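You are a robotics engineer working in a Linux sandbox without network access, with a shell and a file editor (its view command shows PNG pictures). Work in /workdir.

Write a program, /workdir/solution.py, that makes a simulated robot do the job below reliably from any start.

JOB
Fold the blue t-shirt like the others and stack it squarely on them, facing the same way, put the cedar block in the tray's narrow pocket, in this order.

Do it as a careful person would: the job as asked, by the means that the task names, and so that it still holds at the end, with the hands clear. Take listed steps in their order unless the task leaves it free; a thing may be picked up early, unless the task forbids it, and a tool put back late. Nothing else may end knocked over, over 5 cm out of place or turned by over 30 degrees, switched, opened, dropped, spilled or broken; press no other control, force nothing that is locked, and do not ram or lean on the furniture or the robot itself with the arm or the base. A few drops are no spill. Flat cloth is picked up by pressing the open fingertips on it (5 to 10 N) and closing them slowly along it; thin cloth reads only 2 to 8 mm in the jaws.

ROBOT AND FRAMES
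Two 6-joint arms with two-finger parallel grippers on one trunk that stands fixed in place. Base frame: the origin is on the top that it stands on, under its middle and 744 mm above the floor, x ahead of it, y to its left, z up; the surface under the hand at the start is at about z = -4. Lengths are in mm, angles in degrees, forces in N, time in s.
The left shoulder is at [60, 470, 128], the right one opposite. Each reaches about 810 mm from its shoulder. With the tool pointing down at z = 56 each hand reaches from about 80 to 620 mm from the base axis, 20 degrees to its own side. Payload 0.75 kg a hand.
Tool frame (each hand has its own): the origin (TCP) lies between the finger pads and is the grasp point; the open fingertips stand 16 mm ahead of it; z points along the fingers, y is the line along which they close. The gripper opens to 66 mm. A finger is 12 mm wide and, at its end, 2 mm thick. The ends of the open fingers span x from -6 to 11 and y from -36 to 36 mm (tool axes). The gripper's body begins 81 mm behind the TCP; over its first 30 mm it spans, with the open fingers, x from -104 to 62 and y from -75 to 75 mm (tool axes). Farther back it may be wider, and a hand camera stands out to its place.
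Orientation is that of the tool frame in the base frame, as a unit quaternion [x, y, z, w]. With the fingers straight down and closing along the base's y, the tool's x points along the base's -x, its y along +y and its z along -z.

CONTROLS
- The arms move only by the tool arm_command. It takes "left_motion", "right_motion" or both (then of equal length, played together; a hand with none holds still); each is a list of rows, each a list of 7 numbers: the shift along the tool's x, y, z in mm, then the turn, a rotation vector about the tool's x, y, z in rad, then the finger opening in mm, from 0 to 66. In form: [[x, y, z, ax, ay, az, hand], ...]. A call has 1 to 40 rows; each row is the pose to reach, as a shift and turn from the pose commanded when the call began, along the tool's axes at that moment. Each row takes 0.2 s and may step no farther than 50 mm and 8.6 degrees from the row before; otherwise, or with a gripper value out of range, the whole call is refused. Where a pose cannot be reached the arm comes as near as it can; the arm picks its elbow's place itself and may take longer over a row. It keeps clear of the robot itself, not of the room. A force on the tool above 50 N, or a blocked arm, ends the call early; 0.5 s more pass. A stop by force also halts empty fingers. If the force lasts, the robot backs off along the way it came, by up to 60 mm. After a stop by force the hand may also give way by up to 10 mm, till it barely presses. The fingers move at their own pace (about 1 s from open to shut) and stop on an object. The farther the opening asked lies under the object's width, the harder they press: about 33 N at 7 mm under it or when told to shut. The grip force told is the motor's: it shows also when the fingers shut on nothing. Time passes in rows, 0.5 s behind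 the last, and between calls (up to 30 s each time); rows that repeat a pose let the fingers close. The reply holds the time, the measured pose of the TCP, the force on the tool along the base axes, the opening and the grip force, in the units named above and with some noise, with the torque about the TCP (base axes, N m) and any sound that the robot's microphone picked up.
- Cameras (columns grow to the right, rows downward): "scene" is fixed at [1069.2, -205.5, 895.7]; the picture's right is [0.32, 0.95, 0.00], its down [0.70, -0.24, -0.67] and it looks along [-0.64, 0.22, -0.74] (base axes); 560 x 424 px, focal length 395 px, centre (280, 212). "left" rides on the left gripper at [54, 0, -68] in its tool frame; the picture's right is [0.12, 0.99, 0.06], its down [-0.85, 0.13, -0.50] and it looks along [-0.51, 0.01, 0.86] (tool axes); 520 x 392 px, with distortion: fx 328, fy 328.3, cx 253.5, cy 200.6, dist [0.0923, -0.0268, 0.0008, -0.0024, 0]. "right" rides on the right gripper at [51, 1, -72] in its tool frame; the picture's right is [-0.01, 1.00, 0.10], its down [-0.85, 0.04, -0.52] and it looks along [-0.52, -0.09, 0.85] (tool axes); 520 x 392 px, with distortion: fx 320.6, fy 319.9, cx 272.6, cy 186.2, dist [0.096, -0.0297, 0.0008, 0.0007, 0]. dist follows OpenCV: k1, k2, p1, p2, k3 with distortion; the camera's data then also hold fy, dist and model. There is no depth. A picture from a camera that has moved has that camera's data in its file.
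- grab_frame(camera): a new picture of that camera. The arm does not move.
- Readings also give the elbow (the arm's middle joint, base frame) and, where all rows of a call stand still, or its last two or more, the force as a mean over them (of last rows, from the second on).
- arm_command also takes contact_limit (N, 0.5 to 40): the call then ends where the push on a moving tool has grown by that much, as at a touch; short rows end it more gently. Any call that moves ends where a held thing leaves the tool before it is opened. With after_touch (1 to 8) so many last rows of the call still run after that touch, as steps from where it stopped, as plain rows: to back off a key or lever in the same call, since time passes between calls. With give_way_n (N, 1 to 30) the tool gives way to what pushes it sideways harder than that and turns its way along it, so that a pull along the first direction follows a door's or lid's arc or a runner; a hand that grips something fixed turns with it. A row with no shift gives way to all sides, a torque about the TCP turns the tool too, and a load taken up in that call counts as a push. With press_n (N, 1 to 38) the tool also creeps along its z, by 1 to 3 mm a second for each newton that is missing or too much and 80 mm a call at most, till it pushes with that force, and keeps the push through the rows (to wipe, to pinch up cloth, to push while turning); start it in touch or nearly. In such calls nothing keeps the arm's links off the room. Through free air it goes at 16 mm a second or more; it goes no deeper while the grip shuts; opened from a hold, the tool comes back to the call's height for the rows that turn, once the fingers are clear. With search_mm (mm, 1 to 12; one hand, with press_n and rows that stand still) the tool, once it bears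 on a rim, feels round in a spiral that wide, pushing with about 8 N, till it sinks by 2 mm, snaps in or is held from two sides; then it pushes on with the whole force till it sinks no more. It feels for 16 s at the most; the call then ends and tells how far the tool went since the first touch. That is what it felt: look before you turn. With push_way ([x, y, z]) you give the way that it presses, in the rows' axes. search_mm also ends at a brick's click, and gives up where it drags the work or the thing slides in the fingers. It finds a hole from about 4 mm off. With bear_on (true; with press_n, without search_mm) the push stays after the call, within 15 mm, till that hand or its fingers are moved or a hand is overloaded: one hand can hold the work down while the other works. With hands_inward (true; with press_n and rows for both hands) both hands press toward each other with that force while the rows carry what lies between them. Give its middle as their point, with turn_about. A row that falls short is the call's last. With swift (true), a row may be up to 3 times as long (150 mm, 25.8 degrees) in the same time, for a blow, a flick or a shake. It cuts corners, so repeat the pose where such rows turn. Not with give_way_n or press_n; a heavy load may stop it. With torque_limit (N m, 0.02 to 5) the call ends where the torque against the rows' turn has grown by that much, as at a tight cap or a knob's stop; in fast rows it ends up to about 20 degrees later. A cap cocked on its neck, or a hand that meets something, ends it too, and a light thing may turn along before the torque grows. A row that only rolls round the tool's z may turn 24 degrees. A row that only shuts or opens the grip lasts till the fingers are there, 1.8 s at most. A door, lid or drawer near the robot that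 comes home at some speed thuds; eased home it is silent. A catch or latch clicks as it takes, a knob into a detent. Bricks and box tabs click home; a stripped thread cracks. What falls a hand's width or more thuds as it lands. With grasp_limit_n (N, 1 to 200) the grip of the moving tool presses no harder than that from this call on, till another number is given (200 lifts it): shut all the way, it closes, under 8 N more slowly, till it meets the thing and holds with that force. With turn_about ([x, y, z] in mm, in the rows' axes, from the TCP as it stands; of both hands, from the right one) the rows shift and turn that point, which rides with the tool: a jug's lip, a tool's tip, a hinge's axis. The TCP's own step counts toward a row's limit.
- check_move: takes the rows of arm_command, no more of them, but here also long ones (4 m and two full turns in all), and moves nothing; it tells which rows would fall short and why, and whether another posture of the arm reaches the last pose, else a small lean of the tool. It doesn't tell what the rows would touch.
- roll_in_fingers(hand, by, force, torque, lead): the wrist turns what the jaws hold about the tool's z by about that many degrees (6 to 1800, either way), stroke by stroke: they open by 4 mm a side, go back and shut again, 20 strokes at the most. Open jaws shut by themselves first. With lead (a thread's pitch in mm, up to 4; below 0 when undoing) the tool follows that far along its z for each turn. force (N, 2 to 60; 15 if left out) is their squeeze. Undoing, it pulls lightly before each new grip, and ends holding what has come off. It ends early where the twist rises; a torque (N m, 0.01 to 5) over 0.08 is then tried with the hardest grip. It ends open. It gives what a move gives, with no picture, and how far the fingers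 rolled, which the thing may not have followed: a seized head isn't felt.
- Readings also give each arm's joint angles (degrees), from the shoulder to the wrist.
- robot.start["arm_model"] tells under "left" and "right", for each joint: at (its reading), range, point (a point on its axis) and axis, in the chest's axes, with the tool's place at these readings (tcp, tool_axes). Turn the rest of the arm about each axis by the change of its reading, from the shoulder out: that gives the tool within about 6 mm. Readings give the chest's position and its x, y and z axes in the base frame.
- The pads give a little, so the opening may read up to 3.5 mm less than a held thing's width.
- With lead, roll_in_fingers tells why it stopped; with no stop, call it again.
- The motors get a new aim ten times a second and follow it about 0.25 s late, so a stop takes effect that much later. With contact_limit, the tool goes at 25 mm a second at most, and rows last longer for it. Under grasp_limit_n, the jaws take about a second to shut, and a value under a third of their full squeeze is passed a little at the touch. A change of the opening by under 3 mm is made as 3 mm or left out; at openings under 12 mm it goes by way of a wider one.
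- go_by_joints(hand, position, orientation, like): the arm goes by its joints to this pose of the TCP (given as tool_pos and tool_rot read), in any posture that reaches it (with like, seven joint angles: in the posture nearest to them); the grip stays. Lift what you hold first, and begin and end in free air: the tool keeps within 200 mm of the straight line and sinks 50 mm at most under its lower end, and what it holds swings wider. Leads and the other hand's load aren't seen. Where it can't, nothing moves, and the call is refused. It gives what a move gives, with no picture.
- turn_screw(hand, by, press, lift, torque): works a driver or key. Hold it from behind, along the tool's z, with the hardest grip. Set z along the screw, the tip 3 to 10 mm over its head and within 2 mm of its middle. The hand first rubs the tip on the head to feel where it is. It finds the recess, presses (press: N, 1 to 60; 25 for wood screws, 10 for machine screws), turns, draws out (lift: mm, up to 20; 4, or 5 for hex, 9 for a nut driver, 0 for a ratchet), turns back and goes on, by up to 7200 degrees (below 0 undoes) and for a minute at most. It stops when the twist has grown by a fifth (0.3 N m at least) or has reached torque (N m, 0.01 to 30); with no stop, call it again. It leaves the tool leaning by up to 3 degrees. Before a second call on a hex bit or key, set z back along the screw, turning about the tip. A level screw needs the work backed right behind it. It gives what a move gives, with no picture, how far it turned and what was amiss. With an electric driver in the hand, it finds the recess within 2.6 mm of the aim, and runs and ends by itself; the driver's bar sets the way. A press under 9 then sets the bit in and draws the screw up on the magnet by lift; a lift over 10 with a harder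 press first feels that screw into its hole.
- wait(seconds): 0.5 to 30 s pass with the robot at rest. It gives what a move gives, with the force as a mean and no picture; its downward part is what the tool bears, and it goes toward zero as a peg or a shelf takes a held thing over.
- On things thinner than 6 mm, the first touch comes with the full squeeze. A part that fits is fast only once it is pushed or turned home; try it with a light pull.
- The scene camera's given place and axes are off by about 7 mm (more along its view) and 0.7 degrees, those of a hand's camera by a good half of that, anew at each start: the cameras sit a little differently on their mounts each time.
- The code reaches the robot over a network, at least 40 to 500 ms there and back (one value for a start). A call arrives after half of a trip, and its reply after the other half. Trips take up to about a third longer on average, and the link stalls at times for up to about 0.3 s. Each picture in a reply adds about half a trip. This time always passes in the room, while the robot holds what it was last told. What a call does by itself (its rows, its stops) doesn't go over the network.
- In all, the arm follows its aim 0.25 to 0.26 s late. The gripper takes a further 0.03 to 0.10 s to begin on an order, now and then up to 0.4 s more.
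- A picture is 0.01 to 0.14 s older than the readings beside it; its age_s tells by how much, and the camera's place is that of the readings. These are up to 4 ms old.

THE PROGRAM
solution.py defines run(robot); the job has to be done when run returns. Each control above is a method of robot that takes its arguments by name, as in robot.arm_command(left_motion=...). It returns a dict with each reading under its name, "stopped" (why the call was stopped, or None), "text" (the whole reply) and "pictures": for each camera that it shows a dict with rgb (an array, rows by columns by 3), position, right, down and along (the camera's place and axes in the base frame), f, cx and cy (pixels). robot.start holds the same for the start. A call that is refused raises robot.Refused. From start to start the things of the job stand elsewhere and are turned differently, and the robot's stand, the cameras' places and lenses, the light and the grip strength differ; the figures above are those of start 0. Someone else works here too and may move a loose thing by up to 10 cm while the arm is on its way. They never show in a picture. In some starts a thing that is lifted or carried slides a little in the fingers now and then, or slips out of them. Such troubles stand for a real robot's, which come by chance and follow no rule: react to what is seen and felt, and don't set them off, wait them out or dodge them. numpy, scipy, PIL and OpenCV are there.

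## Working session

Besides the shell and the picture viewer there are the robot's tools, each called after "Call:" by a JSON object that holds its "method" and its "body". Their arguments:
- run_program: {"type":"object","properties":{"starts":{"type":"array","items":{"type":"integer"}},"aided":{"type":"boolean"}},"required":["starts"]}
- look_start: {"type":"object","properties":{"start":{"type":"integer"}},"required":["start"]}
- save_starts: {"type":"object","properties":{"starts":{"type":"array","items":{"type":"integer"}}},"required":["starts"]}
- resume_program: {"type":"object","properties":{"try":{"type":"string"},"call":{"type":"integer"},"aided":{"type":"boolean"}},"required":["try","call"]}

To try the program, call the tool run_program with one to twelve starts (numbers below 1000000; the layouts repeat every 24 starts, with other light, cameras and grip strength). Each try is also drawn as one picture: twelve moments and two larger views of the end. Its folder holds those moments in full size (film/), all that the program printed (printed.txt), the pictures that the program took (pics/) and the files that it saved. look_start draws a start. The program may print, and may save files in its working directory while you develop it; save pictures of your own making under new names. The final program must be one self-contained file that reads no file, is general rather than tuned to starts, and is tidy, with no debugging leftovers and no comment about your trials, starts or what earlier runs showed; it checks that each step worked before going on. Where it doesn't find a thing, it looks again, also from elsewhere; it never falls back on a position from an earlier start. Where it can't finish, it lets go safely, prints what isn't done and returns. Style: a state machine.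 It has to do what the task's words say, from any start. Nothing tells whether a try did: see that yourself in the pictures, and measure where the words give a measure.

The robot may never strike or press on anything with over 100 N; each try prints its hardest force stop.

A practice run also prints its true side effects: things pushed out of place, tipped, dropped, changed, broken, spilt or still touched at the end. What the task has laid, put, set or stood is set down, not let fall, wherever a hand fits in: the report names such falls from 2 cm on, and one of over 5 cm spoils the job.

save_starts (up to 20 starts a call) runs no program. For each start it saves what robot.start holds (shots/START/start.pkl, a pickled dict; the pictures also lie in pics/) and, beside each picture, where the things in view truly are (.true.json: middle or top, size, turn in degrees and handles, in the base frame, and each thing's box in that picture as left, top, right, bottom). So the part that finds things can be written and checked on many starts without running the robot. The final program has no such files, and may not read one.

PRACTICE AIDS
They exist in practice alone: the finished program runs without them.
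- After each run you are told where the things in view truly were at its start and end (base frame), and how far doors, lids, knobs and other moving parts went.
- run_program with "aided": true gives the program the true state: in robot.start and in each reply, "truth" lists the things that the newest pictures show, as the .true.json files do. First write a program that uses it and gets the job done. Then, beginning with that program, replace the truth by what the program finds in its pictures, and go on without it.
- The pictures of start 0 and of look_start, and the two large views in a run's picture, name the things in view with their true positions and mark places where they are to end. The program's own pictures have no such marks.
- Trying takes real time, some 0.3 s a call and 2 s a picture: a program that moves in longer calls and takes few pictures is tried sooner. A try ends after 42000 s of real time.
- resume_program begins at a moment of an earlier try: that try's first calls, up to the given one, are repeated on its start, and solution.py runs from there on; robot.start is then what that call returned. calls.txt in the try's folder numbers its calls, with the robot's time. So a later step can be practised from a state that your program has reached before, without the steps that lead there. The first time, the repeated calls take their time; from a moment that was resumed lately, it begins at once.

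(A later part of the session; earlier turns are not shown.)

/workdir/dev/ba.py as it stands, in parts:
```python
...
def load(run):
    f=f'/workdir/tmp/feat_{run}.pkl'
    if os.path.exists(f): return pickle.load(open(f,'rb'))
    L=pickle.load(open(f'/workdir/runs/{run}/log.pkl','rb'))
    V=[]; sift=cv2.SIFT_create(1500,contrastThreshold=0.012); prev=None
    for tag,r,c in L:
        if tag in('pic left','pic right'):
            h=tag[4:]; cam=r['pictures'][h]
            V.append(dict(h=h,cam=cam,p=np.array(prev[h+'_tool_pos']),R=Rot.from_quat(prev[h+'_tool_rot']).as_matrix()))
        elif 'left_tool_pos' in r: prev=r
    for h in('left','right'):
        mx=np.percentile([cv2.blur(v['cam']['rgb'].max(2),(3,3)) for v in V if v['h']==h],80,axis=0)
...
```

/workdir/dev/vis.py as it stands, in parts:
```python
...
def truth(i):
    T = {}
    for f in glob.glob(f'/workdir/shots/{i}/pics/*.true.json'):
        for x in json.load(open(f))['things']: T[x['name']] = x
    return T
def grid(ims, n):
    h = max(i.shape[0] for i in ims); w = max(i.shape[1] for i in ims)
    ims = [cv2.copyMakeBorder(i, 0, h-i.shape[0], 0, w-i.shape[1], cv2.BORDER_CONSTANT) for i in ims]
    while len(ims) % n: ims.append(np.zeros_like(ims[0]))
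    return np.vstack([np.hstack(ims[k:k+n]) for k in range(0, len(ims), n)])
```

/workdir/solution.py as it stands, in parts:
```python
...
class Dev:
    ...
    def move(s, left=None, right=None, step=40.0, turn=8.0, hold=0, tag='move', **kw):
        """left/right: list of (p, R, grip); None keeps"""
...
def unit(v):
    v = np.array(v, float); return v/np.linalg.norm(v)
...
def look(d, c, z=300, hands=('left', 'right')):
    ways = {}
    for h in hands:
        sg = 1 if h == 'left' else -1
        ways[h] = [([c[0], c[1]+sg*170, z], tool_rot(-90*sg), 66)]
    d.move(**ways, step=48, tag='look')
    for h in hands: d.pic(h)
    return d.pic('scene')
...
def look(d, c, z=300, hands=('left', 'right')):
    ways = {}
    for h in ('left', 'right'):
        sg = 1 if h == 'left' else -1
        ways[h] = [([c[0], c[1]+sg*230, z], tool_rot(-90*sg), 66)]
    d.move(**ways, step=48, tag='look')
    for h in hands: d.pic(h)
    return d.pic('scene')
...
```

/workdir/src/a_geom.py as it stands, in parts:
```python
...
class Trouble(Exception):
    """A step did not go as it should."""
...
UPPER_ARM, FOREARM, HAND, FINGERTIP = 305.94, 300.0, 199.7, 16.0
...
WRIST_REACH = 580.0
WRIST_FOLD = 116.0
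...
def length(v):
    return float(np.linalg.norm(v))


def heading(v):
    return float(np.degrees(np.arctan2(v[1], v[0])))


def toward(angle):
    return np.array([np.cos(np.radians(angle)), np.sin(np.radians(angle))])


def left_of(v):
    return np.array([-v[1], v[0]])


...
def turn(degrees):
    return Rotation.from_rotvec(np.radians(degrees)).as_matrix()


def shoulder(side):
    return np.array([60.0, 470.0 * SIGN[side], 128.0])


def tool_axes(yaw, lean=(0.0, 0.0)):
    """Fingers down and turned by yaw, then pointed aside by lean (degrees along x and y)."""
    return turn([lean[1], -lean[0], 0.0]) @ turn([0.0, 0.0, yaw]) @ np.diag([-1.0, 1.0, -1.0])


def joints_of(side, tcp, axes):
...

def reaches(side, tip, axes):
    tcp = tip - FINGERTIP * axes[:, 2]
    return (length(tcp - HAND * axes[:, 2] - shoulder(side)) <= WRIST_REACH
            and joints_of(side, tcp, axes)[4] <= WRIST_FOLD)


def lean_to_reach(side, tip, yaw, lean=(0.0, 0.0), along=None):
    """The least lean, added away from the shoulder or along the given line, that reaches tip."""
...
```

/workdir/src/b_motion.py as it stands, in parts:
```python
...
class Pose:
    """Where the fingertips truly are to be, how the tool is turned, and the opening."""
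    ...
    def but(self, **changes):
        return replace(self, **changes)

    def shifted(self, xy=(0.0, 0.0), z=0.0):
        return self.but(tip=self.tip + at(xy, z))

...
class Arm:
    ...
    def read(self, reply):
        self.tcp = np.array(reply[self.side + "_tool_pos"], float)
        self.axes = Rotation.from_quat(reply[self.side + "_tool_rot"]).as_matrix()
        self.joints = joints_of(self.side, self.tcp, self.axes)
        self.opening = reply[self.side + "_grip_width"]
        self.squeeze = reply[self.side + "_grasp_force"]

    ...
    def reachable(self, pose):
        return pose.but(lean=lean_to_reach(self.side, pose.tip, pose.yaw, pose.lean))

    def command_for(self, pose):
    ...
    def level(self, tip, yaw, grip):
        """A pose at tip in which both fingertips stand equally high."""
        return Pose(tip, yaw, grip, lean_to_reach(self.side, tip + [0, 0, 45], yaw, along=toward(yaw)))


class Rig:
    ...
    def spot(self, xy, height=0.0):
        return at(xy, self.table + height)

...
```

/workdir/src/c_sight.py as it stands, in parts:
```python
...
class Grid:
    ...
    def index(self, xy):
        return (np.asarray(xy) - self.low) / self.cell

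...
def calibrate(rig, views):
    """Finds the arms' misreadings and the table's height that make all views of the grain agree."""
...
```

View /workdir/tmp/v.png

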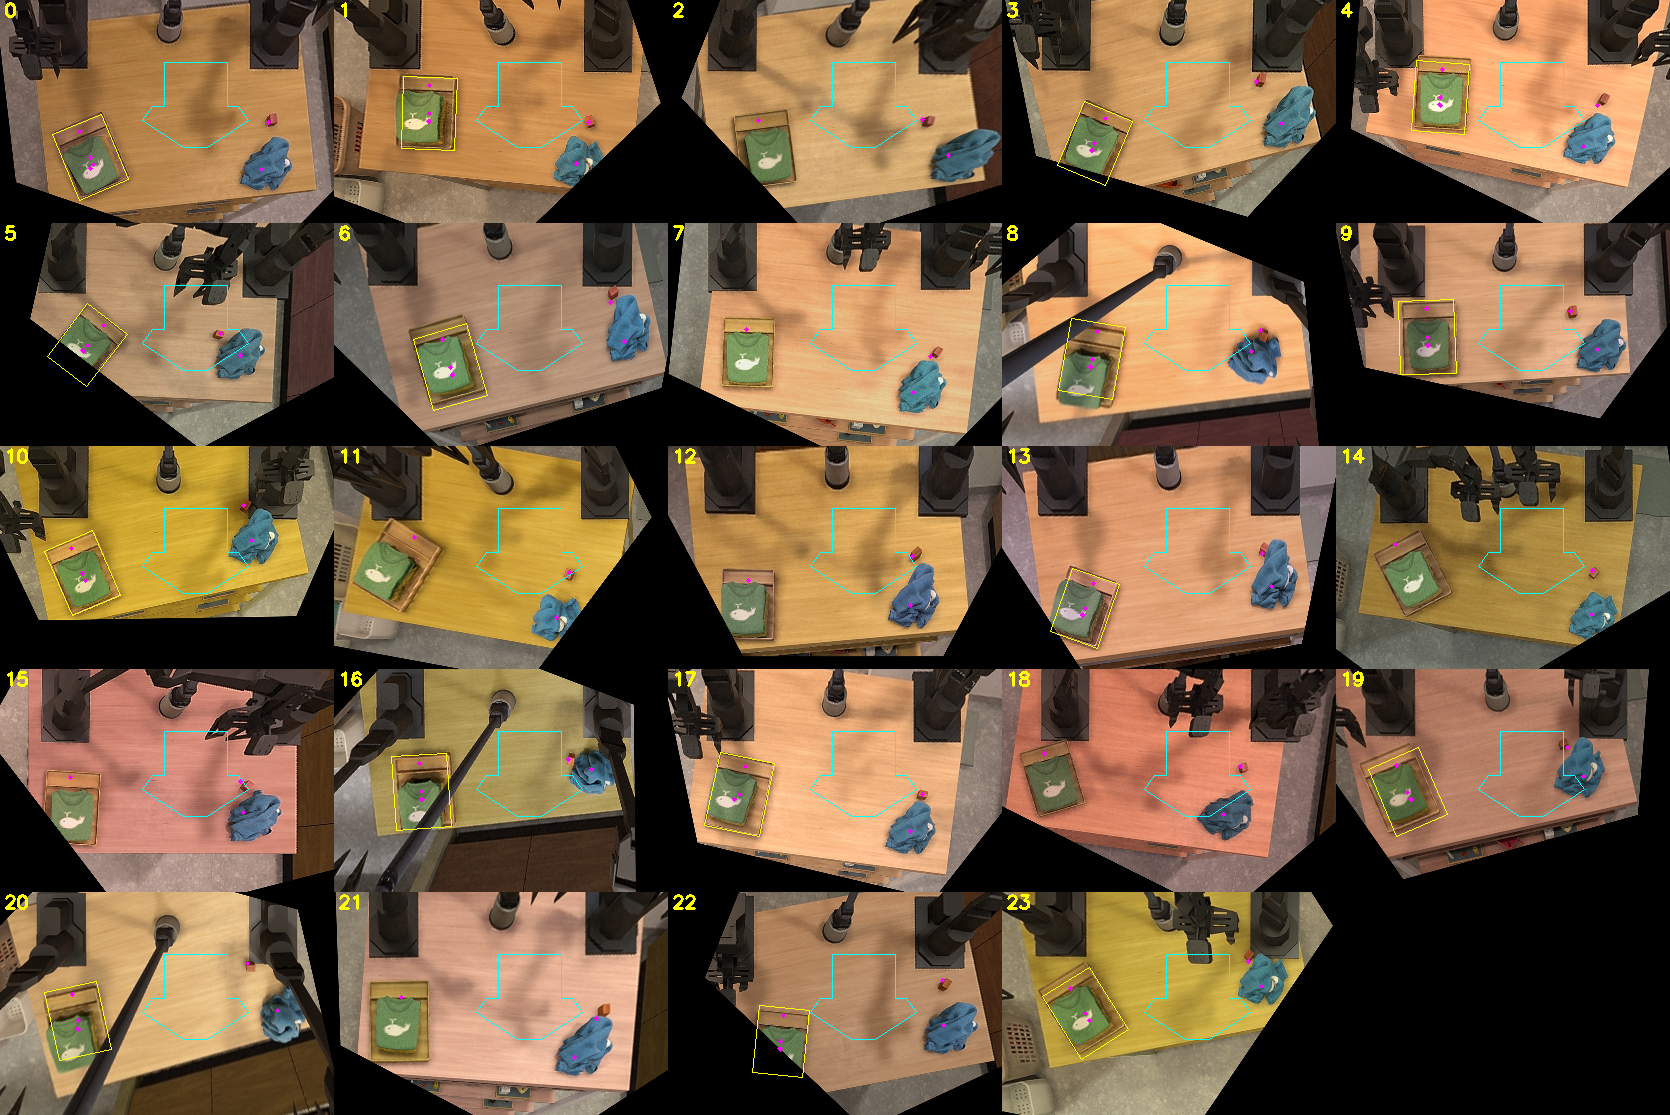

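```bash
cd /workdir && cat > dev/harness.py <<'E'
import time, pickle, traceback, base64
np.set_printoptions(precision=1, suppress=True, linewidth=200)
_LOG = open('dev.txt', 'w')
def log(*a): print(*a, file=_LOG, flush=True)
class Tap:
    def __init__(s, robot):
        s.r = robot; s.start = robot.start; s.Refused = robot.Refused; s.n = RESUME['n'] if RESUME else 0
        s.t0 = time.time(); s.rig = None; s.truth = robot.start.get('truth'); s.marks = {}; s.views = []; s.calls = []; s.label = ''
    def _state(s):
        return dict(n=s.n, table=s.rig.table, arms={h: dict(error=a.error, slip=a.slip, command=a.command, aim=a.aim, pose=dict(vars(a.pose))) for h, a in s.rig.arms.items()})
    def grab_frame(s, camera):
        rep = s.r.grab_frame(camera=camera); s.n += 1; s.truth = rep.get('truth') or s.truth
        a = s.rig.arms.get(camera)
        s.views.append(dict(n=s.n, label=s.label, camera=camera, picture=rep['pictures'][camera], truth=rep.get('truth'), table=s.rig.table, arm=a and dict(tcp=a.tcp, axes=a.axes, joints=a.joints, error=a.error, opening=a.opening)))
        return rep
    def arm_command(s, **kw):
        rep = s.r.arm_command(**kw); s.n += 1
        s.calls.append((s.n, s.label, kw, {k: v for k, v in rep.items() if k != 'pictures'}))
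        log(f"[{s.n}] {s.label} rows={len(kw.get('left_motion') or kw.get('right_motion'))} t={rep['time']} real={time.time()-s.t0:.0f}", {k: v for k, v in kw.items() if 'motion' not in k} or '', rep['stopped'] or '', [l for l in rep['text'].split('\n') if l.split(':')[0] not in rep] or '')
        for h, a in s.rig.arms.items():
            if h+'_motion' in kw:
                a.read(rep); log(f"    {h[0]} {a.tip} d={a.tip-a.pose.tip} yaw={a.pose.yaw:.0f} lean={np.round(a.pose.lean)} F={rep[h+'_wrist_force']} w={a.opening} g={a.squeeze}")
        return rep
    def __getattr__(s, name):
        def call(**kw):
            rep = getattr(s.r, name)(**kw); s.n += 1; log(f'[{s.n}] {name}', kw, rep.get('stopped')); return rep
        return call
    def attach(s, rig):
        s.rig = rig
        if RESUME:
            rig.table = RESUME['table']
            for h, d in RESUME['arms'].items():
                vars(rig.arms[h]).update(d); rig.arms[h].pose = Pose(**d['pose'])
    def mark(s, name, **extra):
        s.label = name; k = name
        while k in s.marks: k += '+'
        s.marks[k] = dict(s._state(), name=name, extra=extra, start=s.number()); log('==', k, s.n)
    def thing(s, key):
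        for t in s.truth or []:
            if key in t['name']: return t
    def number(s):
        return RESUME['start'] if RESUME else STARTS.get(round(s.start['pictures']['scene']['position'][0], 1))
    def save(s):
        pickle.dump(dict(marks=s.marks, views=s.views, calls=s.calls), open('log.pkl', 'wb'))
E
cat > dev/build.py <<'E'
#!/usr/bin/env python3
"""build.py experiment [run mark]"""
import sys,glob,pickle,base64,os
os.chdir('/workdir')
if not os.path.exists('tmp/starts.pkl'):
    pickle.dump({round(float(pickle.load(open(f,'rb'))['pictures']['scene']['position'][0]),1):int(f.split('/')[1]) for f in glob.glob('shots/*/start.pkl')},open('tmp/starts.pkl','wb'))
out=''.join(open(f).read() for f in sorted(glob.glob('src/[a-y]_*.py')))+open('dev/harness.py').read()
out+=f"STARTS = {pickle.load(open('tmp/starts.pkl','rb'))}\n"
if len(sys.argv)>2:
    run=glob.glob('runs/'+sys.argv[2])[0]; m=pickle.load(open(run+'/log.pkl','rb'))['marks'][sys.argv[3]]
    out+=f"RESUME = pickle.loads(base64.b64decode({base64.b64encode(pickle.dumps(m))!r}))\n"; print('resume',run,m['n'])
else: out+="RESUME = None\n"
for e in sys.argv[1].split(','): out+=open(f'dev/{e}.py').read()
open('solution.py','w').write(out); compile(out,'solution.py','exec')
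E
chmod +x dev/build.py
cat > dev/steps.py <<'E'
GAUGE_POSES = [((330, 200, 260), -90, (0, 0)), ((220, 80, 150), -120, (0, 0)), ((260, -60, 200), -70, (0, 0)),
               ((300, 30, 140), -55, (20, 10)), ((400, 20, 140), -30, (0, 0)), ((220, 200, 200), -20, (20, -25)),
               ((330, 60, 250), 20, (-15, 0)), ((420, 230, 200), 30, (-25, -25)), ((240, 100, 160), 60, (15, -10)),
               ((380, 120, 150), 95, (0, -25))]
def mirrored(rig, side, tip, yaw, lean=(0, 0), grip=66.0):
    s = SIGN[side]
    return Pose(rig.spot((tip[0], tip[1]*s), tip[2]), yaw*s, grip, np.array([lean[0], lean[1]*s], float))
def park(rig, *sides):
    rig.move({h: [mirrored(rig, h, (330, 440, 260), -20)] for h in sides}, pace=46)
def gauge(rig, T):
    rig.move({h: [a.pose.but(tip=at(a.pose.tip, max(a.pose.tip[2], 220)), grip=66.0), mirrored(rig, h, (330, 440, 260), -20)] for h, a in rig.arms.items()}, pace=46)
    rig.look('scene')
    views = []
    for h in SIDES:
        for p in GAUGE_POSES:
            rig.move({h: [mirrored(rig, h, *p)]}, pace=46, trim=False); views.append(rig.look(h))
        park(rig, h)
    log('cal', calibrate(rig, views), rig.table, rig.left.error, rig.right.error)
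def pinch(rig, spots, opening=36.0, press=6.0, over=90.0, base=0.0):
    low = {h: rig.arms[h].level(rig.spot(xy, base+11), yaw, opening) for h, (xy, yaw) in spots.items()}
    rig.move({h: [p.shifted(z=over-11), p.shifted(z=28)] for h, p in low.items()}, pace=46)
    rig.move({h: [p] for h, p in low.items()}, pace=15)
    rig.move({h: [p]*5+[p.but(grip=0.0)] for h, p in low.items()}, press_n=press)
def release(rig, sides, opening=30.0, up=90.0):
    rig.move({h: [rig.arms[h].pose.but(grip=opening), rig.arms[h].pose.but(grip=opening).shifted(z=up)] for h in sides})
def carry(rig, path, drop=False, pace=44.0):
    """path: (middle xy, height, half span, turn[, lean])"""
    ways = {h: [Pose(rig.spot(np.array(p[0])+SIGN[h]*p[2]*toward(p[3]+90), p[1]), p[3]-90*SIGN[h], 0.0, np.array(p[4] if len(p) > 4 else (0, 0), float)) for p in path] for h in SIDES}
    if drop:
        for w in ways.values(): w += [w[-1].but(grip=36.0), w[-1].but(grip=36.0).shifted(z=80)]
    rig.move(ways, pace=pace, trim=False)
def look2(rig, c, z=290):
    rig.move({h: [Pose(rig.spot((c[0], c[1]+SIGN[h]*230), z), -90*SIGN[h], 66.0)] for h in SIDES}, pace=46)
    return [rig.look(c) for c in ('left', 'right', 'scene')]
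def shirt(T):
    t = T.thing('blue'); log('    truth', {k: v for k, v in t.items() if k not in ('name', 'box')})
    return [np.array(p[:2]) for p in t['own_corners']]+[np.array(t['neck'][:2])]
def drag(rig, T):
    c = np.array([t for t in T.start['truth'] if 'blue' in t['name']][0]['centre'][:2])
    for yaw, off, z in ((70, 110, 240), (-10, 60, 260), (-70, 110, 240)):
        rig.move({'left': [Pose(rig.spot(c-toward(yaw)*off, z), yaw, 66.0)]}, pace=46); rig.look('left')
    hl, hr, sr, sl, n = shirt(T)
    u = unit(n-sr)
    pinch(rig, {'left': (sr+u*8, heading(-u))}, 50.0, over=140)
    p = rig.left.pose; end = Pose(rig.spot((340, -40), 36), -90.0, 0.0)
    rig.move({'left': [p.shifted(z=36), end, end.shifted(z=-28), end.shifted(z=-28).but(grip=40.0), end.shifted(z=100).but(grip=40.0)]})
    look2(rig, (370, 150))
def spread(rig, T):
    rig.look('scene'); hl, hr, a, b, n = shirt(T)
    ua, ub = unit(n-a), unit(n-b)
    pinch(rig, {'right': (a+ua*12+left_of(ua)*5, heading(ua)+15), 'left': (b+ub*15-left_of(ub)*12, heading(ub))}, 44.0)
    y, w = 130, 222
    carry(rig, [((380, y), 190, 205, 0), ((300, y), 335, w, 0), ((150, y), 335, w, 0)]); rig.look('scene'); shirt(T)
    first = [((140, y), 270, w, 0), ((280, y), 190, w, 0)]
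    k = T.number() % 3
    if k == 0: rest = [((400, y), 105, w, 0), ((360, y), 45, w, 0), ((365, y), 20, w, 0), ((415, y), 10, w, 0)]
    if k == 1: rest = [((410, y), 110, w, 0), ((335, y), 25, w, 0), ((345, y), 14, w, 0), ((425, y), 10, w, 0)]
    if k == 2: rest = [((400, y), 105, w, 0, (35, 0)), ((370, y), 50, w, 0, (40, 0)), ((385, y), 20, w, 0, (40, 0)), ((415, y), 12, w, 0, (10, 0))]
    carry(rig, first+rest[:1]); rig.look('scene'); shirt(T)
    carry(rig, rest[1:], drop=True)
    look2(rig, (320, y)); shirt(T)
def run(robot):
    T = Tap(robot); rig = Rig(T); T.attach(rig)
    try:
        for step in STEPS:
            T.mark(step.__name__); step(rig, T)
        T.mark('end')
    except Exception: log(traceback.format_exc()); print(traceback.format_exc()[-300:])
    finally: T.save()
E
echo "STEPS = [gauge, drag, spread]" > dev/x1.py
cat > dev/fake.py <<'E'
"""dry run of solution.py against an ideal arm"""
import sys,pickle,os,numpy as np
from scipy.spatial.transform import Rotation as Rot
os.makedirs('/workdir/tmp/dry',exist_ok=True); os.chdir('/workdir/tmp/dry')
sys.path.insert(0,'/workdir'); import solution as S
class Fake:
    class Refused(Exception): pass
    def __init__(s,n):
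        sys.path.insert(0,'/workdir/dev'); import vis
        s.start=pickle.load(open(f'/workdir/shots/{n}/start.pkl','rb')); s.start['truth']=list(vis.truth(n).values()); s.cur=dict(s.start)
    def grab_frame(s,camera): return s.start
    def arm_command(s,**kw):
        for h in('left','right'):
            rows=kw.get(h+'_motion')
            if not rows: continue
            p=np.array(s.cur[h+'_tool_pos']); R=Rot.from_quat(s.cur[h+'_tool_rot']); prev=np.zeros(7)
            for r in np.array(rows):
                assert np.linalg.norm(r[:3]-prev[:3])<=50 and np.degrees((Rot.from_rotvec(prev[3:6]).inv()*Rot.from_rotvec(r[3:6])).magnitude())<=8.6; prev=r
                q=S.joints_of(h,p+R.apply(r[:3]),(R*Rot.from_rotvec(r[3:6])).as_matrix())
                if abs(q[5])>172 or abs(q[3])>100 or q[4]<10 or q[1]>69: print('limit',h,np.round(q),np.round(p+R.apply(r[:3])))
            s.cur[h+'_tool_pos']=p+R.apply(r[:3]); s.cur[h+'_tool_rot']=(R*Rot.from_rotvec(r[3:6])).as_quat(); s.cur[h+'_grip_width']=max(r[6],3); n=len(rows)
        s.cur['time']=round(s.cur['time']+.5+.2*n,1)
        return dict(s.cur)
S.calibrate=lambda *a:0
for n in sys.argv[1:]: print(n); S.run(Fake(int(n)))
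E
dev/build.py steps,x1 && python3 dev/fake.py 4 0 17 7 9 2 && grep -c . tmp/dry/dev.txt && grep '^\[' tmp/dry/dev.txt | head -40 | cut -c1-50 | paste - - -
```

```text
4
oward(yaw)))
                                ~~~~~~~~~~~~~^^^^^^^^^^^^^^^^^^^^^^^^^^^^^^^^^^^^^^^^^^^^^^^^^^^^^
  File "/workdir/solution.py", line 101, in lean_to_reach
    raise Trouble(f"the {side} hand cannot reach {np.round(tip)}")
solution.Trouble: the right hand cannot reach [553. 283.  52.]

0
toward(yaw)))
                                ~~~~~~~~~~~~~^^^^^^^^^^^^^^^^^^^^^^^^^^^^^^^^^^^^^^^^^^^^^^^^^^^^^
  File "/workdir/solution.py", line 101, in lean_to_reach
    raise Trouble(f"the {side} hand cannot reach {np.round(tip)}")
solution.Trouble: the left hand cannot reach [666. 346.  52.]

17
oward(yaw)))
                                ~~~~~~~~~~~~~^^^^^^^^^^^^^^^^^^^^^^^^^^^^^^^^^^^^^^^^^^^^^^^^^^^^^
  File "/workdir/solution.py", line 101, in lean_to_reach
    raise Trouble(f"the {side} hand cannot reach {np.round(tip)}")
solution.Trouble: the right hand cannot reach [629. 264.  52.]

7
oward(yaw)))
                                ~~~~~~~~~~~~~^^^^^^^^^^^^^^^^^^^^^^^^^^^^^^^^^^^^^^^^^^^^^^^^^^^^^
  File "/workdir/solution.py", line 101, in lean_to_reach
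    raise Trouble(f"the {side} hand cannot reach {np.round(tip)}")
solution.Trouble: the right hand cannot reach [679. 294.  52.]

9
oward(yaw)))
                                ~~~~~~~~~~~~~^^^^^^^^^^^^^^^^^^^^^^^^^^^^^^^^^^^^^^^^^^^^^^^^^^^^^
  File "/workdir/solution.py", line 101, in lean_to_reach
    raise Trouble(f"the {side} hand cannot reach {np.round(tip)}")
solution.Trouble: the right hand cannot reach [475. 354.  52.]

2
oward(yaw)))
                                ~~~~~~~~~~~~~^^^^^^^^^^^^^^^^^^^^^^^^^^^^^^^^^^^^^^^^^^^^^^^^^^^^^
  File "/workdir/solution.py", line 101, in lean_to_reach
    raise Trouble(f"the {side} hand cannot reach {np.round(tip)}")
solution.Trouble: the right hand cannot reach [613. 446.  52.]

503
[1] gauge rows=4 t=1.3 real=0   	[3] gauge rows=10 t=3.8 real=0   	[5] gauge rows=5 t=5.3 real=0   
[7] gauge rows=7 t=7.2 real=0   	[9] gauge rows=5 t=8.7 real=0   	[11] gauge rows=5 t=10.2 real=0   
[13] gauge rows=6 t=11.9 real=0   	[15] gauge rows=7 t=13.8 real=0   	[17] gauge rows=5 t=15.3 real=0   
[19] gauge rows=7 t=17.2 real=0   	[21] gauge rows=6 t=18.9 real=0   	[23] gauge rows=16 t=22.6 real=0   
[24] gauge rows=10 t=25.1 real=0   	[26] gauge rows=5 t=26.6 real=0   	[28] gauge rows=7 t=28.5 real=0   
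[30] gauge rows=5 t=30.0 real=0   	[32] gauge rows=5 t=31.5 real=0   	[34] gauge rows=6 t=33.2 real=0   
[36] gauge rows=7 t=35.1 real=0   	[38] gauge rows=5 t=36.6 real=0   	[40] gauge rows=7 t=38.5 real=0   
[42] gauge rows=6 t=40.2 real=0   	[44] gauge rows=16 t=43.9 real=0   	[45] drag rows=12 t=46.8 real=0   
[47] drag rows=11 t=49.5 real=0   	[49] drag rows=8 t=51.6 real=0   	[51] drag rows=8 t=53.7 real=0   
[52] drag rows=2 t=54.6 real=0   	[53] drag rows=6 t=56.3 real=0 {'press_n': 6.0}  	[54] drag rows=17 t=60.2 real=0   
[55] drag rows=10 t=62.7 real=0   	[1] gauge rows=4 t=1.3 real=0   	[3] gauge rows=10 t=3.8 real=0   
[5] gauge rows=5 t=5.3 real=0   	[7] gauge rows=7 t=7.2 real=0   	[9] gauge rows=5 t=8.7 real=0   
[11] gauge rows=5 t=10.2 real=0   	[13] gauge rows=6 t=11.9 real=0   	[15] gauge rows=7 t=13.8 real=0   
[17] gauge rows=5 t=15.3 real=0   		
```

```bash
cd /workdir && python3 - <<'E'
import re
s=open('src/a_geom.py').read()
a=s.index('def reaches('); 
s=s[:a]+'''def reaches(side, tip, axes):
    tcp = tip - FINGERTIP * axes[:, 2]
    return (length(tcp - HAND * axes[:, 2] - shoulder(side)) <= WRIST_REACH
            and joints_of(side, tcp, axes)[4] <= WRIST_FOLD)


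'''
open('src/a_geom.py','w').write(s)
s=open('src/b_motion.py').read()
s=s.replace('''        return pose.but(lean=lean_to_reach(self.side, pose.tip, pose.yaw, pose.lean))
''','''        """The pose, leaned away from the shoulder as far as it takes to reach it."""
        outward = unit((pose.tip - shoulder(self.side))[:2])
        for extra in range(85):
            if reaches(self.side, pose.tip, tool_axes(pose.yaw, pose.lean + extra * outward)):
                return pose.but(lean=pose.lean + extra * outward)
        raise Trouble(f"the {self.side} hand cannot reach {np.round(pose.tip)}")
''')
s=s.replace('''        """A pose at tip in which both fingertips stand equally high."""
        return Pose(tip, yaw, grip, lean_to_reach(self.side, tip + [0, 0, 45], yaw, along=toward(yaw)))
''','''        """The pose at tip with both fingertips equally high that is the least leaned and turned from yaw."""
        choices = [(swing, lean) for swing in range(-60, 61, 5) for lean in range(-50, 51, 2)]
        for swing, lean in sorted(choices, key=lambda c: np.hypot(1.5 * c[0], c[1])):
            pose = Pose(tip, yaw + swing, grip, lean * toward(yaw + swing))
            if reaches(self.side, tip + [0, 0, 30], tool_axes(pose.yaw, pose.lean)):
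                return pose
        raise Trouble(f"the {self.side} hand cannot reach {np.round(tip)}")
''')
open('src/b_motion.py','w').write(s)
E
dev/build.py steps,x1 && python3 dev/fake.py 0 2>&1 | tail -3
```

```text
    raise Trouble(f"the {self.side} hand cannot reach {np.round(tip)}")
solution.Trouble: the right hand cannot reach [661. 350.   7.]
```

Call:
{"method": "run_program", "body": {"starts": [4,0,17,7,9,2], "aided": true}}

```text
start 4: the program ran to its end; ended at 91 s after 71 calls; force stops 0; side effects: none; picture: runs/012_start4/film.png
truly, at the start (base frame, mm): blue whale t-shirt middle [507.0, 362.0, 27.0], its own corners (two of the hem, then the upper outer ends) [[475.0, 353.0, 5.0], [500.0, 344.0, -2.0], [559.0, 271.0, -2.0], [488.0, 464.0, -2.0]], the middle of its top edge [553.0, 375.0, -2.0], 21% lying open; cedar block middle [326.0, 426.0, 7.0], turned -29.0 degrees; tray's narrow pocket top [164.0, -270.0, 1.0], turned 86.0 degrees; folded green t-shirt middle [321.0, -283.0, 31.0]; folded yellow t-shirt middle [323.0, -280.0, 11.0]; bamboo wardrobe tray middle [288.0, -279.0, 4.0], turned 86.0 degrees
truly, at the end (base frame, mm): blue whale t-shirt middle [369.0, 110.0, 8.0], its own corners (two of the hem, then the upper outer ends) [[198.0, 237.0, -2.0], [230.0, -65.0, 5.0], [426.0, -90.0, 0.0], [427.0, 354.0, 3.0]], the middle of its top edge [447.0, 123.0, -2.0], 55% lying open; cedar block middle [326.0, 426.0, 7.0], turned -29.0 degrees; tray's narrow pocket top [164.0, -270.0, 1.0], turned 86.0 degrees; folded green t-shirt middle [321.0, -283.0, 31.0]; folded yellow t-shirt middle [323.0, -280.0, 11.0]; bamboo wardrobe tray middle [288.0, -279.0, 4.0], turned 86.0 degrees

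start 0: the program ran to its end; ended at 95 s after 71 calls; force stops 0; side effects: none; picture: runs/012_start0/film.png
truly, at the start (base frame, mm): blue whale t-shirt middle [613.0, 427.0, 26.0], its own corners (two of the hem, then the upper outer ends) [[581.0, 417.0, 4.0], [606.0, 409.0, -3.0], [667.0, 338.0, -3.0], [591.0, 528.0, -3.0]], the middle of its top edge [658.0, 442.0, -3.0], 21% lying open; cedar block middle [403.0, 456.0, 7.0], turned -170.0 degrees; tray's narrow pocket top [443.0, -392.0, 1.0], turned 113.0 degrees; bamboo wardrobe tray middle [557.0, -343.0, 4.0], turned 113.0 degrees; folded green t-shirt middle [608.0, -343.0, 30.0]; folded yellow t-shirt middle [590.0, -328.0, 10.0]
truly, at the end (base frame, mm): blue whale t-shirt middle [370.0, 122.0, 6.0], its own corners (two of the hem, then the upper outer ends) [[177.0, 207.0, -3.0], [263.0, -77.0, 3.0], [426.0, -42.0, 0.0], [412.0, 374.0, 3.0]], the middle of its top edge [487.0, 150.0, -3.0], 61% lying open; cedar block middle [403.0, 456.0, 7.0], turned -170.0 degrees; tray's narrow pocket top [443.0, -392.0, 1.0], turned 113.0 degrees

start 17: the program ran to its end; ended at 127 s after 71 calls; force stops 0; side effects: none; picture: runs/012_start17/film.png
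truly, at the start (base frame, mm): blue whale t-shirt middle [581.0, 341.0, 30.0], its own corners (two of the hem, then the upper outer ends) [[549.0, 332.0, 8.0], [574.0, 323.0, 1.0], [635.0, 252.0, 1.0], [560.0, 443.0, 1.0]], the middle of its top edge [626.0, 356.0, 1.0], 21% lying open; cedar block middle [416.0, 396.0, 10.0], turned -104.0 degrees; tray's narrow pocket top [287.0, -400.0, 5.0], turned 78.0 degrees; folded green t-shirt middle [436.0, -453.0, 35.0]; folded yellow t-shirt middle [439.0, -451.0, 15.0]; bamboo wardrobe tray middle [415.0, -427.0, 8.0], turned 78.0 degrees
truly, at the end (base frame, mm): blue whale t-shirt middle [372.0, 97.0, 9.0], its own corners (two of the hem, then the upper outer ends) [[189.0, 198.0, 2.0], [254.0, -80.0, 5.0], [427.0, -86.0, 9.0], [412.0, 358.0, 5.0]], the middle of its top edge [477.0, 114.0, 1.0], 57% lying open; cedar block middle [416.0, 396.0, 10.0], turned -104.0 degrees; tray's narrow pocket top [287.0, -400.0, 5.0], turned 78.0 degrees

start 7: the program ran to its end; ended at 97 s after 71 calls; force stops 0; side effects: none; picture: runs/012_start7/film.png
truly, at the start (base frame, mm): blue whale t-shirt middle [611.0, 355.0, 28.0], its own corners (two of the hem, then the upper outer ends) [[582.0, 336.0, 6.0], [609.0, 335.0, -1.0], [688.0, 285.0, -2.0], [560.0, 445.0, -1.0]], the middle of its top edge [649.0, 382.0, -1.0], 21% lying open; cedar block middle [449.0, 430.0, 8.0], turned 146.0 degrees; tray's narrow pocket top [327.0, -396.0, 2.0], turned 88.0 degrees
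truly, at the end (base frame, mm): blue whale t-shirt middle [374.0, 86.0, 9.0], its own corners (two of the hem, then the upper outer ends) [[215.0, 201.0, -1.0], [262.0, -98.0, 8.0], [400.0, -82.0, 9.0], [431.0, 340.0, -1.0]], the middle of its top edge [435.0, 128.0, -1.0], 48% lying open; cedar block middle [449.0, 430.0, 8.0], turned 146.0 degrees; tray's narrow pocket top [327.0, -396.0, 2.0], turned 88.0 degrees; folded green t-shirt middle [478.0, -402.0, 32.0]; bamboo wardrobe tray middle [446.0, -400.0, 5.0], turned 88.0 degrees; folded yellow t-shirt middle [480.0, -399.0, 12.0]

start 9: the program ran to its end; ended at 112 s after 71 calls; force stops 0; side effects: none; picture: runs/012_start9/film.png
truly, at the start (base frame, mm): blue whale t-shirt middle [418.0, 425.0, 23.0], its own corners (two of the hem, then the upper outer ends) [[387.0, 411.0, 1.0], [413.0, 406.0, -6.0], [482.0, 343.0, -6.0], [384.0, 522.0, -6.0]], the middle of its top edge [460.0, 445.0, -6.0], 22% lying open; cedar block middle [249.0, 303.0, 5.0], turned 10.0 degrees; tray's narrow pocket top [234.0, -342.0, -2.0], turned 92.0 degrees; folded green t-shirt middle [399.0, -339.0, 27.0]; folded yellow t-shirt middle [401.0, -336.0, 8.0]; bamboo wardrobe tray middle [364.0, -339.0, 1.0], turned 92.0 degrees
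truly, at the end (base frame, mm): blue whale t-shirt middle [354.0, 114.0, 4.0], its own corners (two of the hem, then the upper outer ends) [[171.0, 203.0, -6.0], [226.0, -62.0, -4.0], [410.0, -83.0, -1.0], [399.0, 369.0, 2.0]], the middle of its top edge [423.0, 137.0, -6.0], 56% lying open; cedar block middle [249.0, 303.0, 5.0], turned 10.0 degrees; tray's narrow pocket top [234.0, -342.0, -2.0], turned 92.0 degrees; folded green t-shirt middle [399.0, -339.0, 27.0]; folded yellow t-shirt middle [401.0, -336.0, 8.0]; bamboo wardrobe tray middle [364.0, -339.0, 1.0], turned 92.0 degrees

start 2: the program ran to its end; ended at 4 s after 1 calls; force stops 0; side effects: none; picture: runs/012_start2/film.png
truly, at the start (base frame, mm): blue whale t-shirt middle [549.0, 512.0, 26.0], its own corners (two of the hem, then the upper outer ends) [[520.0, 495.0, 4.0], [546.0, 493.0, -3.0], [621.0, 436.0, -4.0], [507.0, 606.0, -3.0]], the middle of its top edge [590.0, 535.0, -3.0], 21% lying open; cedar block middle [386.0, 394.0, 5.0], turned 167.0 degrees; tray's narrow pocket top [393.0, -342.0, 0.0], turned 98.0 degrees
truly, at the end (base frame, mm): blue whale t-shirt middle [549.0, 512.0, 26.0], its own corners (two of the hem, then the upper outer ends) [[520.0, 495.0, 4.0], [546.0, 493.0, -3.0], [621.0, 436.0, -4.0], [507.0, 606.0, -3.0]], the middle of its top edge [590.0, 535.0, -3.0], 21% lying open; cedar block middle [386.0, 394.0, 5.0], turned 167.0 degrees; tray's narrow pocket top [393.0, -342.0, 0.0], turned 98.0 degrees; folded green t-shirt middle [551.0, -321.0, 30.0]; folded yellow t-shirt middle [552.0, -318.0, 10.0]; bamboo wardrobe tray middle [517.0, -325.0, 3.0], turned 98.0 degrees
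 40] for side, r in rows.items()}, options)
  File "solution.py", line 263, in _send
    raise Trouble(f"a move ended early: {reply['stopped'] or 'out of reach'}")
<run_path>.Trouble: a move ended early: stopped in row 13 (right hand): the arm was blocked; the commanded pose is now the measured one
```

```bash
cd /workdir; cat runs/012_start2/dev.txt | head -5; python3 -c "
import pickle
for s in range(24):
    S=pickle.load(open(f'shots/{s}/start.pkl','rb')); print(s,S['left_tool_pos'],S['left_joint angles'],S['right_tool_pos'],S['right_joint angles'])"; grep -h '^cal' runs/012*/dev.txt; sed -n '/== drag/,$p' runs/012_start4/dev.txt | cut -c1-190; for s in 0 17 7 9; do grep '^\[' runs/012_start$s/dev.txt | tail -1; done
cat > dev/sheet.py <<'E'
"""sheet.py runglob cams slice scale [columns]"""
import sys,glob,cv2,os
sys.path.insert(0,'/workdir/dev')
from vis import grid
ims=[]; sc=float(sys.argv[4]) if len(sys.argv)>4 else 1
for run in sum([sorted(glob.glob('/workdir/runs/'+g)) for g in sys.argv[1].split(',')],[]):
    fs=[f for f in sorted(glob.glob(run+"/pics/*.png")) if "/000_" not in f]
    if sys.argv[2]!='all': fs=[f for f in fs if any(c in os.path.basename(f) for c in sys.argv[2].split(','))]
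    try: fs=eval('fs['+sys.argv[3]+']') if ':' in sys.argv[3] else [fs[int(i)] for i in sys.argv[3].split(',')]
    except IndexError: continue
    for f in fs:
        im=cv2.resize(cv2.imread(f),None,fx=sc,fy=sc,interpolation=cv2.INTER_AREA if sc<1 else cv2.INTER_CUBIC); cv2.putText(im,run.split('start')[-1]+' '+os.path.basename(f)[:-4],(4,16),0,0.5,(0,255,255),1); ims.append(im)
cv2.imwrite('/workdir/tmp/v.png',grid(ims,int(sys.argv[5]) if len(sys.argv)>5 else min(len(ims),max(1,int(1700/(560*sc))))))
E
python3 dev/sheet.py '012*' all -8,-5,-4,-3,-2 0.6 5
```

```text
== gauge 0
[1] gauge rows=13 t=3.7 real=3  stopped in row 13 (right hand): the arm was blocked; the commanded pose is now the measured one 
    l [329.5 439.1 255.5] d=[-0.5 -0.9 -0.5] yaw=-20 lean=[0. 0.] F=[1.4, -0.5, 1.3] w=66.1 g=0.1
    r [ 484.2 -217.5  294.3] d=[154.2 222.5  38.3] yaw=20 lean=[0. 0.] F=[9.2, 5.5, 9.2] w=66.1 g=0.1
Traceback (most recent call last):
0 [324.3, 397.1, 302.5] [15.4, -13.8, 0.0, 90.6, 0.0, 104.3, 15.4] [394.1, -470.6, 201.4] [0.0, -3.7, 0.0, 99.5, -0.1, 85.5, 0.3]
1 [275.0, 316.6, 329.8] [35.5, -14.3, 0.0, 85.6, 0.0, 109.7, 35.5] [394.2, -469.8, 201.7] [0.2, -3.8, 0.0, 99.5, -0.2, 85.4, -0.2]
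2 [333.2, 417.5, 334.0] [10.9, -11.4, 0.0, 82.0, 0.0, 110.5, 10.9] [287.5, 1.3, 224.6] [64.2, 49.9, 0.0, 10.5, 0.1, 121.1, 63.7]
3 [309.5, 325.7, 290.4] [30.1, -11.7, 0.0, 90.9, -0.1, 101.9, 30.0] [394.5, -469.6, 202.2] [0.1, -3.8, 0.0, 99.4, -0.1, 85.4, -0.3]
4 [341.3, 386.8, 258.2] [16.5, -11.6, 0.0, 97.0, -0.1, 95.7, 16.4] [394.6, -469.5, 202.0] [0.2, -3.8, 0.0, 99.4, -0.2, 85.5, -0.3]
5 [269.5, 231.1, 325.2] [48.8, -4.3, 0.0, 76.2, 0.0, 109.4, 48.6] [348.2, -51.0, 230.0] [55.5, 38.0, 0.0, 32.2, 0.1, 111.4, 55.0]
6 [301.0, 417.9, 356.5] [12.2, -15.6, 0.0, 81.4, 0.0, 115.3, 12.2] [394.4, -470.3, 202.0] [0.0, -3.8, 0.0, 99.4, -0.1, 85.5, -0.2]
7 [344.7, 383.6, 274.8] [16.9, -10.5, 0.0, 92.7, 0.1, 98.8, 16.7] [286.1, -20.5, 229.4] [63.3, 35.3, 0.0, 37.1, 0.1, 109.0, 62.7]
8 [301.6, 406.6, 318.9] [14.8, -17.6, 0.0, 90.8, -0.1, 107.8, 14.7] [394.5, -470.0, 202.4] [0.1, -3.8, 0.0, 99.4, -0.2, 85.5, -0.2]
9 [281.6, 311.1, 356.2] [35.7, -10.8, 0.0, 76.8, 0.0, 115.1, 35.7] [394.4, -469.4, 202.1] [0.2, -3.8, 0.0, 99.4, -0.2, 85.5, -0.4]
10 [300.8, 325.8, 261.2] [31.0, -13.9, 0.0, 98.7, -0.1, 96.3, 30.8] [394.5, -470.0, 201.7] [0.0, -3.7, 0.0, 99.4, 0.0, 85.4, -0.1]
11 [268.9, 231.2, 332.6] [48.8, -4.0, 0.0, 74.3, 0.0, 110.8, 48.7] [279.4, -66.7, 278.2] [61.4, 25.4, 0.0, 44.2, 0.1, 111.7, 60.9]
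12 [302.2, 368.2, 270.0] [22.8, -17.1, 0.0, 100.0, 0.0, 98.2, 22.7] [286.0, -11.0, 222.2] [63.8, 38.2, 0.0, 33.4, 0.1, 109.9, 63.1]
13 [307.0, 405.3, 273.4] [14.8, -18.4, 0.0, 100.4, -0.1, 99.0, 14.8] [394.5, -470.4, 202.2] [0.0, -3.8, 0.0, 99.4, -0.2, 85.5, 0.2]
14 [290.5, 203.3, 291.4] [49.2, 0.8, 0.0, 76.8, 0.0, 103.5, 49.0] [287.1, 0.7, 222.6] [64.2, 45.4, 0.0, 19.7, 0.1, 116.4, 63.7]
15 [342.5, 389.5, 307.3] [16.0, -10.0, 0.0, 85.9, -0.1, 105.2, 15.8] [285.1, -19.0, 229.8] [63.4, 36.0, 0.0, 35.8, 0.1, 109.7, 62.7]
16 [294.2, 399.6, 349.7] [16.6, -16.4, 0.0, 83.5, 0.1, 114.1, 16.7] [393.9, -469.9, 201.6] [0.1, -3.7, 0.0, 99.5, -0.2, 85.5, -0.3]
17 [297.9, 294.7, 314.7] [36.4, -9.3, 0.0, 83.7, 0.0, 106.7, 36.3] [394.2, -470.6, 201.6] [-0.1, -3.7, 0.0, 99.5, 0.0, 85.5, -0.2]
18 [300.4, 188.3, 290.2] [49.5, 4.4, 0.0, 72.6, 0.0, 104.2, 49.3] [279.4, -66.4, 253.0] [61.4, 23.3, 0.0, 52.8, 0.1, 105.4, 60.9]
19 [314.9, 350.3, 266.8] [25.2, -13.6, 0.0, 97.3, 0.0, 97.4, 25.0] [394.1, -469.5, 201.7] [0.1, -3.8, 0.0, 99.5, -0.1, 85.4, -0.4]
20 [367.4, 472.2, 258.0] [-0.4, -8.8, 0.0, 94.2, 0.0, 95.9, -0.7] [394.6, -469.8, 202.1] [0.1, -3.8, 0.0, 99.4, -0.1, 85.4, -0.4]
21 [366.9, 296.7, 251.5] [29.4, -0.4, 0.0, 86.0, 0.1, 95.6, 29.2] [287.9, -1.7, 228.2] [64.0, 44.8, 0.0, 19.7, 0.1, 116.6, 63.5]
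22 [326.6, 416.7, 279.3] [11.2, -15.1, 0.0, 96.3, 0.1, 99.9, 11.3] [394.8, -468.8, 202.1] [0.3, -3.7, 0.0, 99.3, -0.1, 85.4, -0.1]
23 [268.3, 322.7, 335.5] [35.3, -15.5, 0.0, 85.6, 0.0, 111.1, 35.3] [394.3, -471.1, 202.3] [-0.2, -3.8, 0.0, 99.4, 0.0, 85.5, -0.4]
cal 0.501423792740147 -2.316078926341291 [-0.4  0.  -0.3  1.8  1.3 -1.7 -0.1 -0.1  0.2 -0.9  0.3 -0.  -0.2 -1.2 -0.8] [ 0.2 -0.  -0.4 -0.1  0.7 -0.7 -0.2 -0.1 -0.1 -0.   0.4  0.2 -2.8 -1.1 -1.4]
cal 0.29810092233384283 -0.964626018383842 [-0.5  0.1 -0.1 -1.1 -2.   1.7 -0.1 -0.1  0.  -0.3  0.1  0.1  1.3 -4.3 -4.9] [ 0.3  0.3  0.2 -3.4  1.7  1.6 -0.1  0.1  0.  -0.2  0.1  0.2  1.2 -3.6  2.8]
cal 0.31847332160812464 -2.0565031404153817 [ 0.3 -0.  -0.3 -0.   2.   2.2  0.2 -0.   0.1 -0.1  0.1 -0.1 -5.4  0.3 -0.3] [-1.  -0.1 -0.5  3.3  1.3  1.2  0.2 -0.   0.1 -0.1  0.3  0.2  5.  -0.7 -0.9]
cal 0.6501790307874902 0.13483577105147937 [ 1.6  0.1  0.2 -2.4  1.4  1.1 -0.3 -0.2  0.3  0.1 -0.2 -0.2  8.   0.2 -7.8] [-0.2  0.1 -0.6  2.6 -1.3  1.1 -0.  -0.  -0.   0.2 -0.1  0.1  6.9 -1.3 -0.9]
cal 0.358573046007829 -5.767292065556072 [ 0.1 -0.3 -0.1  0.5 -0.2  1.5  0.2 -0.1  0.2 -0.1  0.5 -0.   0.4 -4.6  0.7] [-2.1 -0.4 -0.5  6.4  0.   3.3  0.2  0.2  0.1  0.2  0.3 -0.1  0.3  4.7  0.8]
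== drag 44
[45] drag rows=13 t=55.0 real=53   
    l [470.4 259.9 237. ] d=[ 1.   1.3 -0.9] yaw=70 lean=[0. 0.] F=[-6.5, 3.7, -3.4] w=66.0 g=0.0
[47] drag rows=11 t=58.0 real=56   
    l [449.5 373.9 254.4] d=[ 1.6  1.5 -3.5] yaw=-10 lean=[0. 0.] F=[6.1, -2.6, 2.8] w=66.0 g=0.1
[49] drag rows=8 t=60.2 real=58   
    l [467.  465.7 234.4] d=[-2.4  0.4 -3.6] yaw=-70 lean=[0. 0.] F=[-5.4, 0.2, -2.1] w=66.0 g=0.2
    truth {'centre': [507.0, 362.0, 27.0], 'corners': [[599.0, 415.0, 2.0], [416.0, 446.0, 15.0], [418.0, 347.0, 70.0], [570.0, 252.0, -2.0]], 'top_z': 97.0, 'own_corners': [[475.0, 353.0, 5
[51] drag rows=8 t=62.5 real=60   
    l [559.4 279.4  38.9] d=[0.9 0.4 2. ] yaw=-87 lean=[0. 0.] F=[0.4, 0.6, 2.2] w=49.7 g=0.0
[52] drag rows=2 t=63.5 real=64   
    l [557.5 278.9   8.9] d=[-1.  -0.1 -0. ] yaw=-87 lean=[0. 0.] F=[0.7, 0.2, 1.7] w=49.7 g=0.1
[53] drag rows=6 t=66.6 real=99 {'press_n': 6.0}  
    l [558.7 276.   -1.1] d=[  0.2  -3.  -10.1] yaw=-87 lean=[0. 0.] F=[-4.4, 1.7, 5.0] w=4.7 g=32.6
[54] drag rows=17 t=71.1 real=147   
    l [336.7 -41.3 138.4] d=[-3.3 -1.3  4.5] yaw=-90 lean=[  6. -11.] F=[0.0, -0.5, -2.1] w=39.8 g=0.1
[55] drag rows=11 t=73.9 real=149   
    l [373.9 380.4 289.5] d=[3.9 0.4 1.6] yaw=-90 lean=[0. 0.] F=[-0.2, 0.0, -2.8] w=63.7 g=0.1
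    r [370.1 -80.1 290. ] d=[ 0.1 -0.1  2.1] yaw=90 lean=[ 9. 11.] F=[-4.7, -6.2, -4.8] w=66.0 g=0.2
== spread 58
    truth {'centre': [404.0, 131.0, 14.0], 'corners': [[343.0, -63.0, 10.0], [523.0, 306.0, 10.0], [429.0, 311.0, 5.0], [324.0, -53.0, 23.0]], 'top_z': 56.0, 'own_corners': [[435.0, 187.0, 5
[60] spread rows=8 t=76.4 real=153   
    l [509.2 282.2  38.3] d=[-0.8  0.2  1.4] yaw=-103 lean=[0. 0.] F=[0.7, 0.1, 2.7] w=43.9 g=0.1
    r [343.2 -33.6  34.6] d=[-1.1  2.1 -2.3] yaw=63 lean=[0. 0.] F=[1.6, 0.0, 1.5] w=44.2 g=0.1
[61] spread rows=2 t=77.3 real=161   
    l [509.6 282.    8.3] d=[-0.4  0.  -0.7] yaw=-103 lean=[0. 0.] F=[1.3, 0.3, 1.6] w=43.9 g=0.1
    r [342.9 -34.7   8.5] d=[-1.4  1.  -0.4] yaw=63 lean=[0. 0.] F=[1.7, 0.9, 2.3] w=44.2 g=0.0
[62] spread rows=6 t=79.7 real=186 {'press_n': 6.0}  
    l [511.9 280.   -1.1] d=[  1.9  -2.  -10.1] yaw=-103 lean=[0. 0.] F=[-0.2, 0.4, 7.8] w=2.9 g=33.1
    r [337.4 -29.1  -1.8] d=[ -7.    6.7 -10.8] yaw=63 lean=[0. 0.] F=[-0.9, -0.1, 8.3] w=3.9 g=33.0
[63] spread rows=14 t=83.1 real=226   
    l [149.2 351.2 337.1] d=[-0.8 -0.8  4.1] yaw=-90 lean=[ 1. -2.] F=[1.0, -3.0, 2.5] w=2.9 g=33.3
    r [150.2 -89.8 333.2] d=[0.2 2.2 0.3] yaw=90 lean=[0. 2.] F=[1.9, 9.8, 4.6] w=3.6 g=33.2
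    truth {'centre': [140.0, 104.0, 262.0], 'corners': [[161.0, -118.0, 352.0], [155.0, 378.0, 336.0], [145.0, 373.0, 347.0], [145.0, -114.0, 349.0]], 'top_z': 369.0, 'own_corners': [[104.0,
[65] spread rows=10 t=85.7 real=256   
    l [410.7 349.4 112.2] d=[ 0.7 -2.6  4.3] yaw=-90 lean=[0. 0.] F=[-4.0, 0.1, -0.2] w=2.9 g=32.9
    r [410.6 -90.8 112.7] d=[0.6 1.2 4.8] yaw=90 lean=[0. 0.] F=[-5.8, -4.4, -1.7] w=3.6 g=33.1
    truth {'centre': [370.0, 104.0, 64.0], 'corners': [[422.0, -119.0, 132.0], [418.0, 375.0, 112.0], [198.0, 237.0, -2.0], [221.0, -64.0, 5.0]], 'top_z': 149.0, 'own_corners': [[198.0, 237.
[67] spread rows=9 t=88.6 real=285   
    l [424.7 350.4  89.9] d=[-0.3 -1.6  2. ] yaw=-90 lean=[0. 0.] F=[0.2, -0.2, -2.0] w=35.9 g=0.0
    r [427.4 -92.3  87.6] d=[ 2.4 -0.3 -0.3] yaw=90 lean=[0. 0.] F=[0.4, 0.6, -2.1] w=35.6 g=0.0
[68] spread rows=5 t=90.3 real=288   
    l [320.1 357.2 293.4] d=[ 0.1 -2.8  5.5] yaw=-90 lean=[0. 0.] F=[0.2, 0.6, -3.1] w=66.0 g=0.1
    r [322.6 -97.1 292.9] d=[2.6 2.9 4.9] yaw=90 lean=[2. 2.] F=[-0.3, -1.8, -2.6] w=66.0 g=0.1
    truth {'centre': [369.0, 110.0, 8.0], 'corners': [[456.0, -93.0, -1.0], [425.0, 366.0, 1.0], [198.0, 237.0, -2.0], [230.0, -65.0, 5.0]], 'top_z': 38.0, 'own_corners': [[198.0, 237.0, -2.
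== end 71
[68] spread rows=5 t=94.7 real=320   
[68] spread rows=5 t=125.1 real=412   
[68] spread rows=5 t=96.2 real=343   
[68] spread rows=5 t=110.6 real=366   
```

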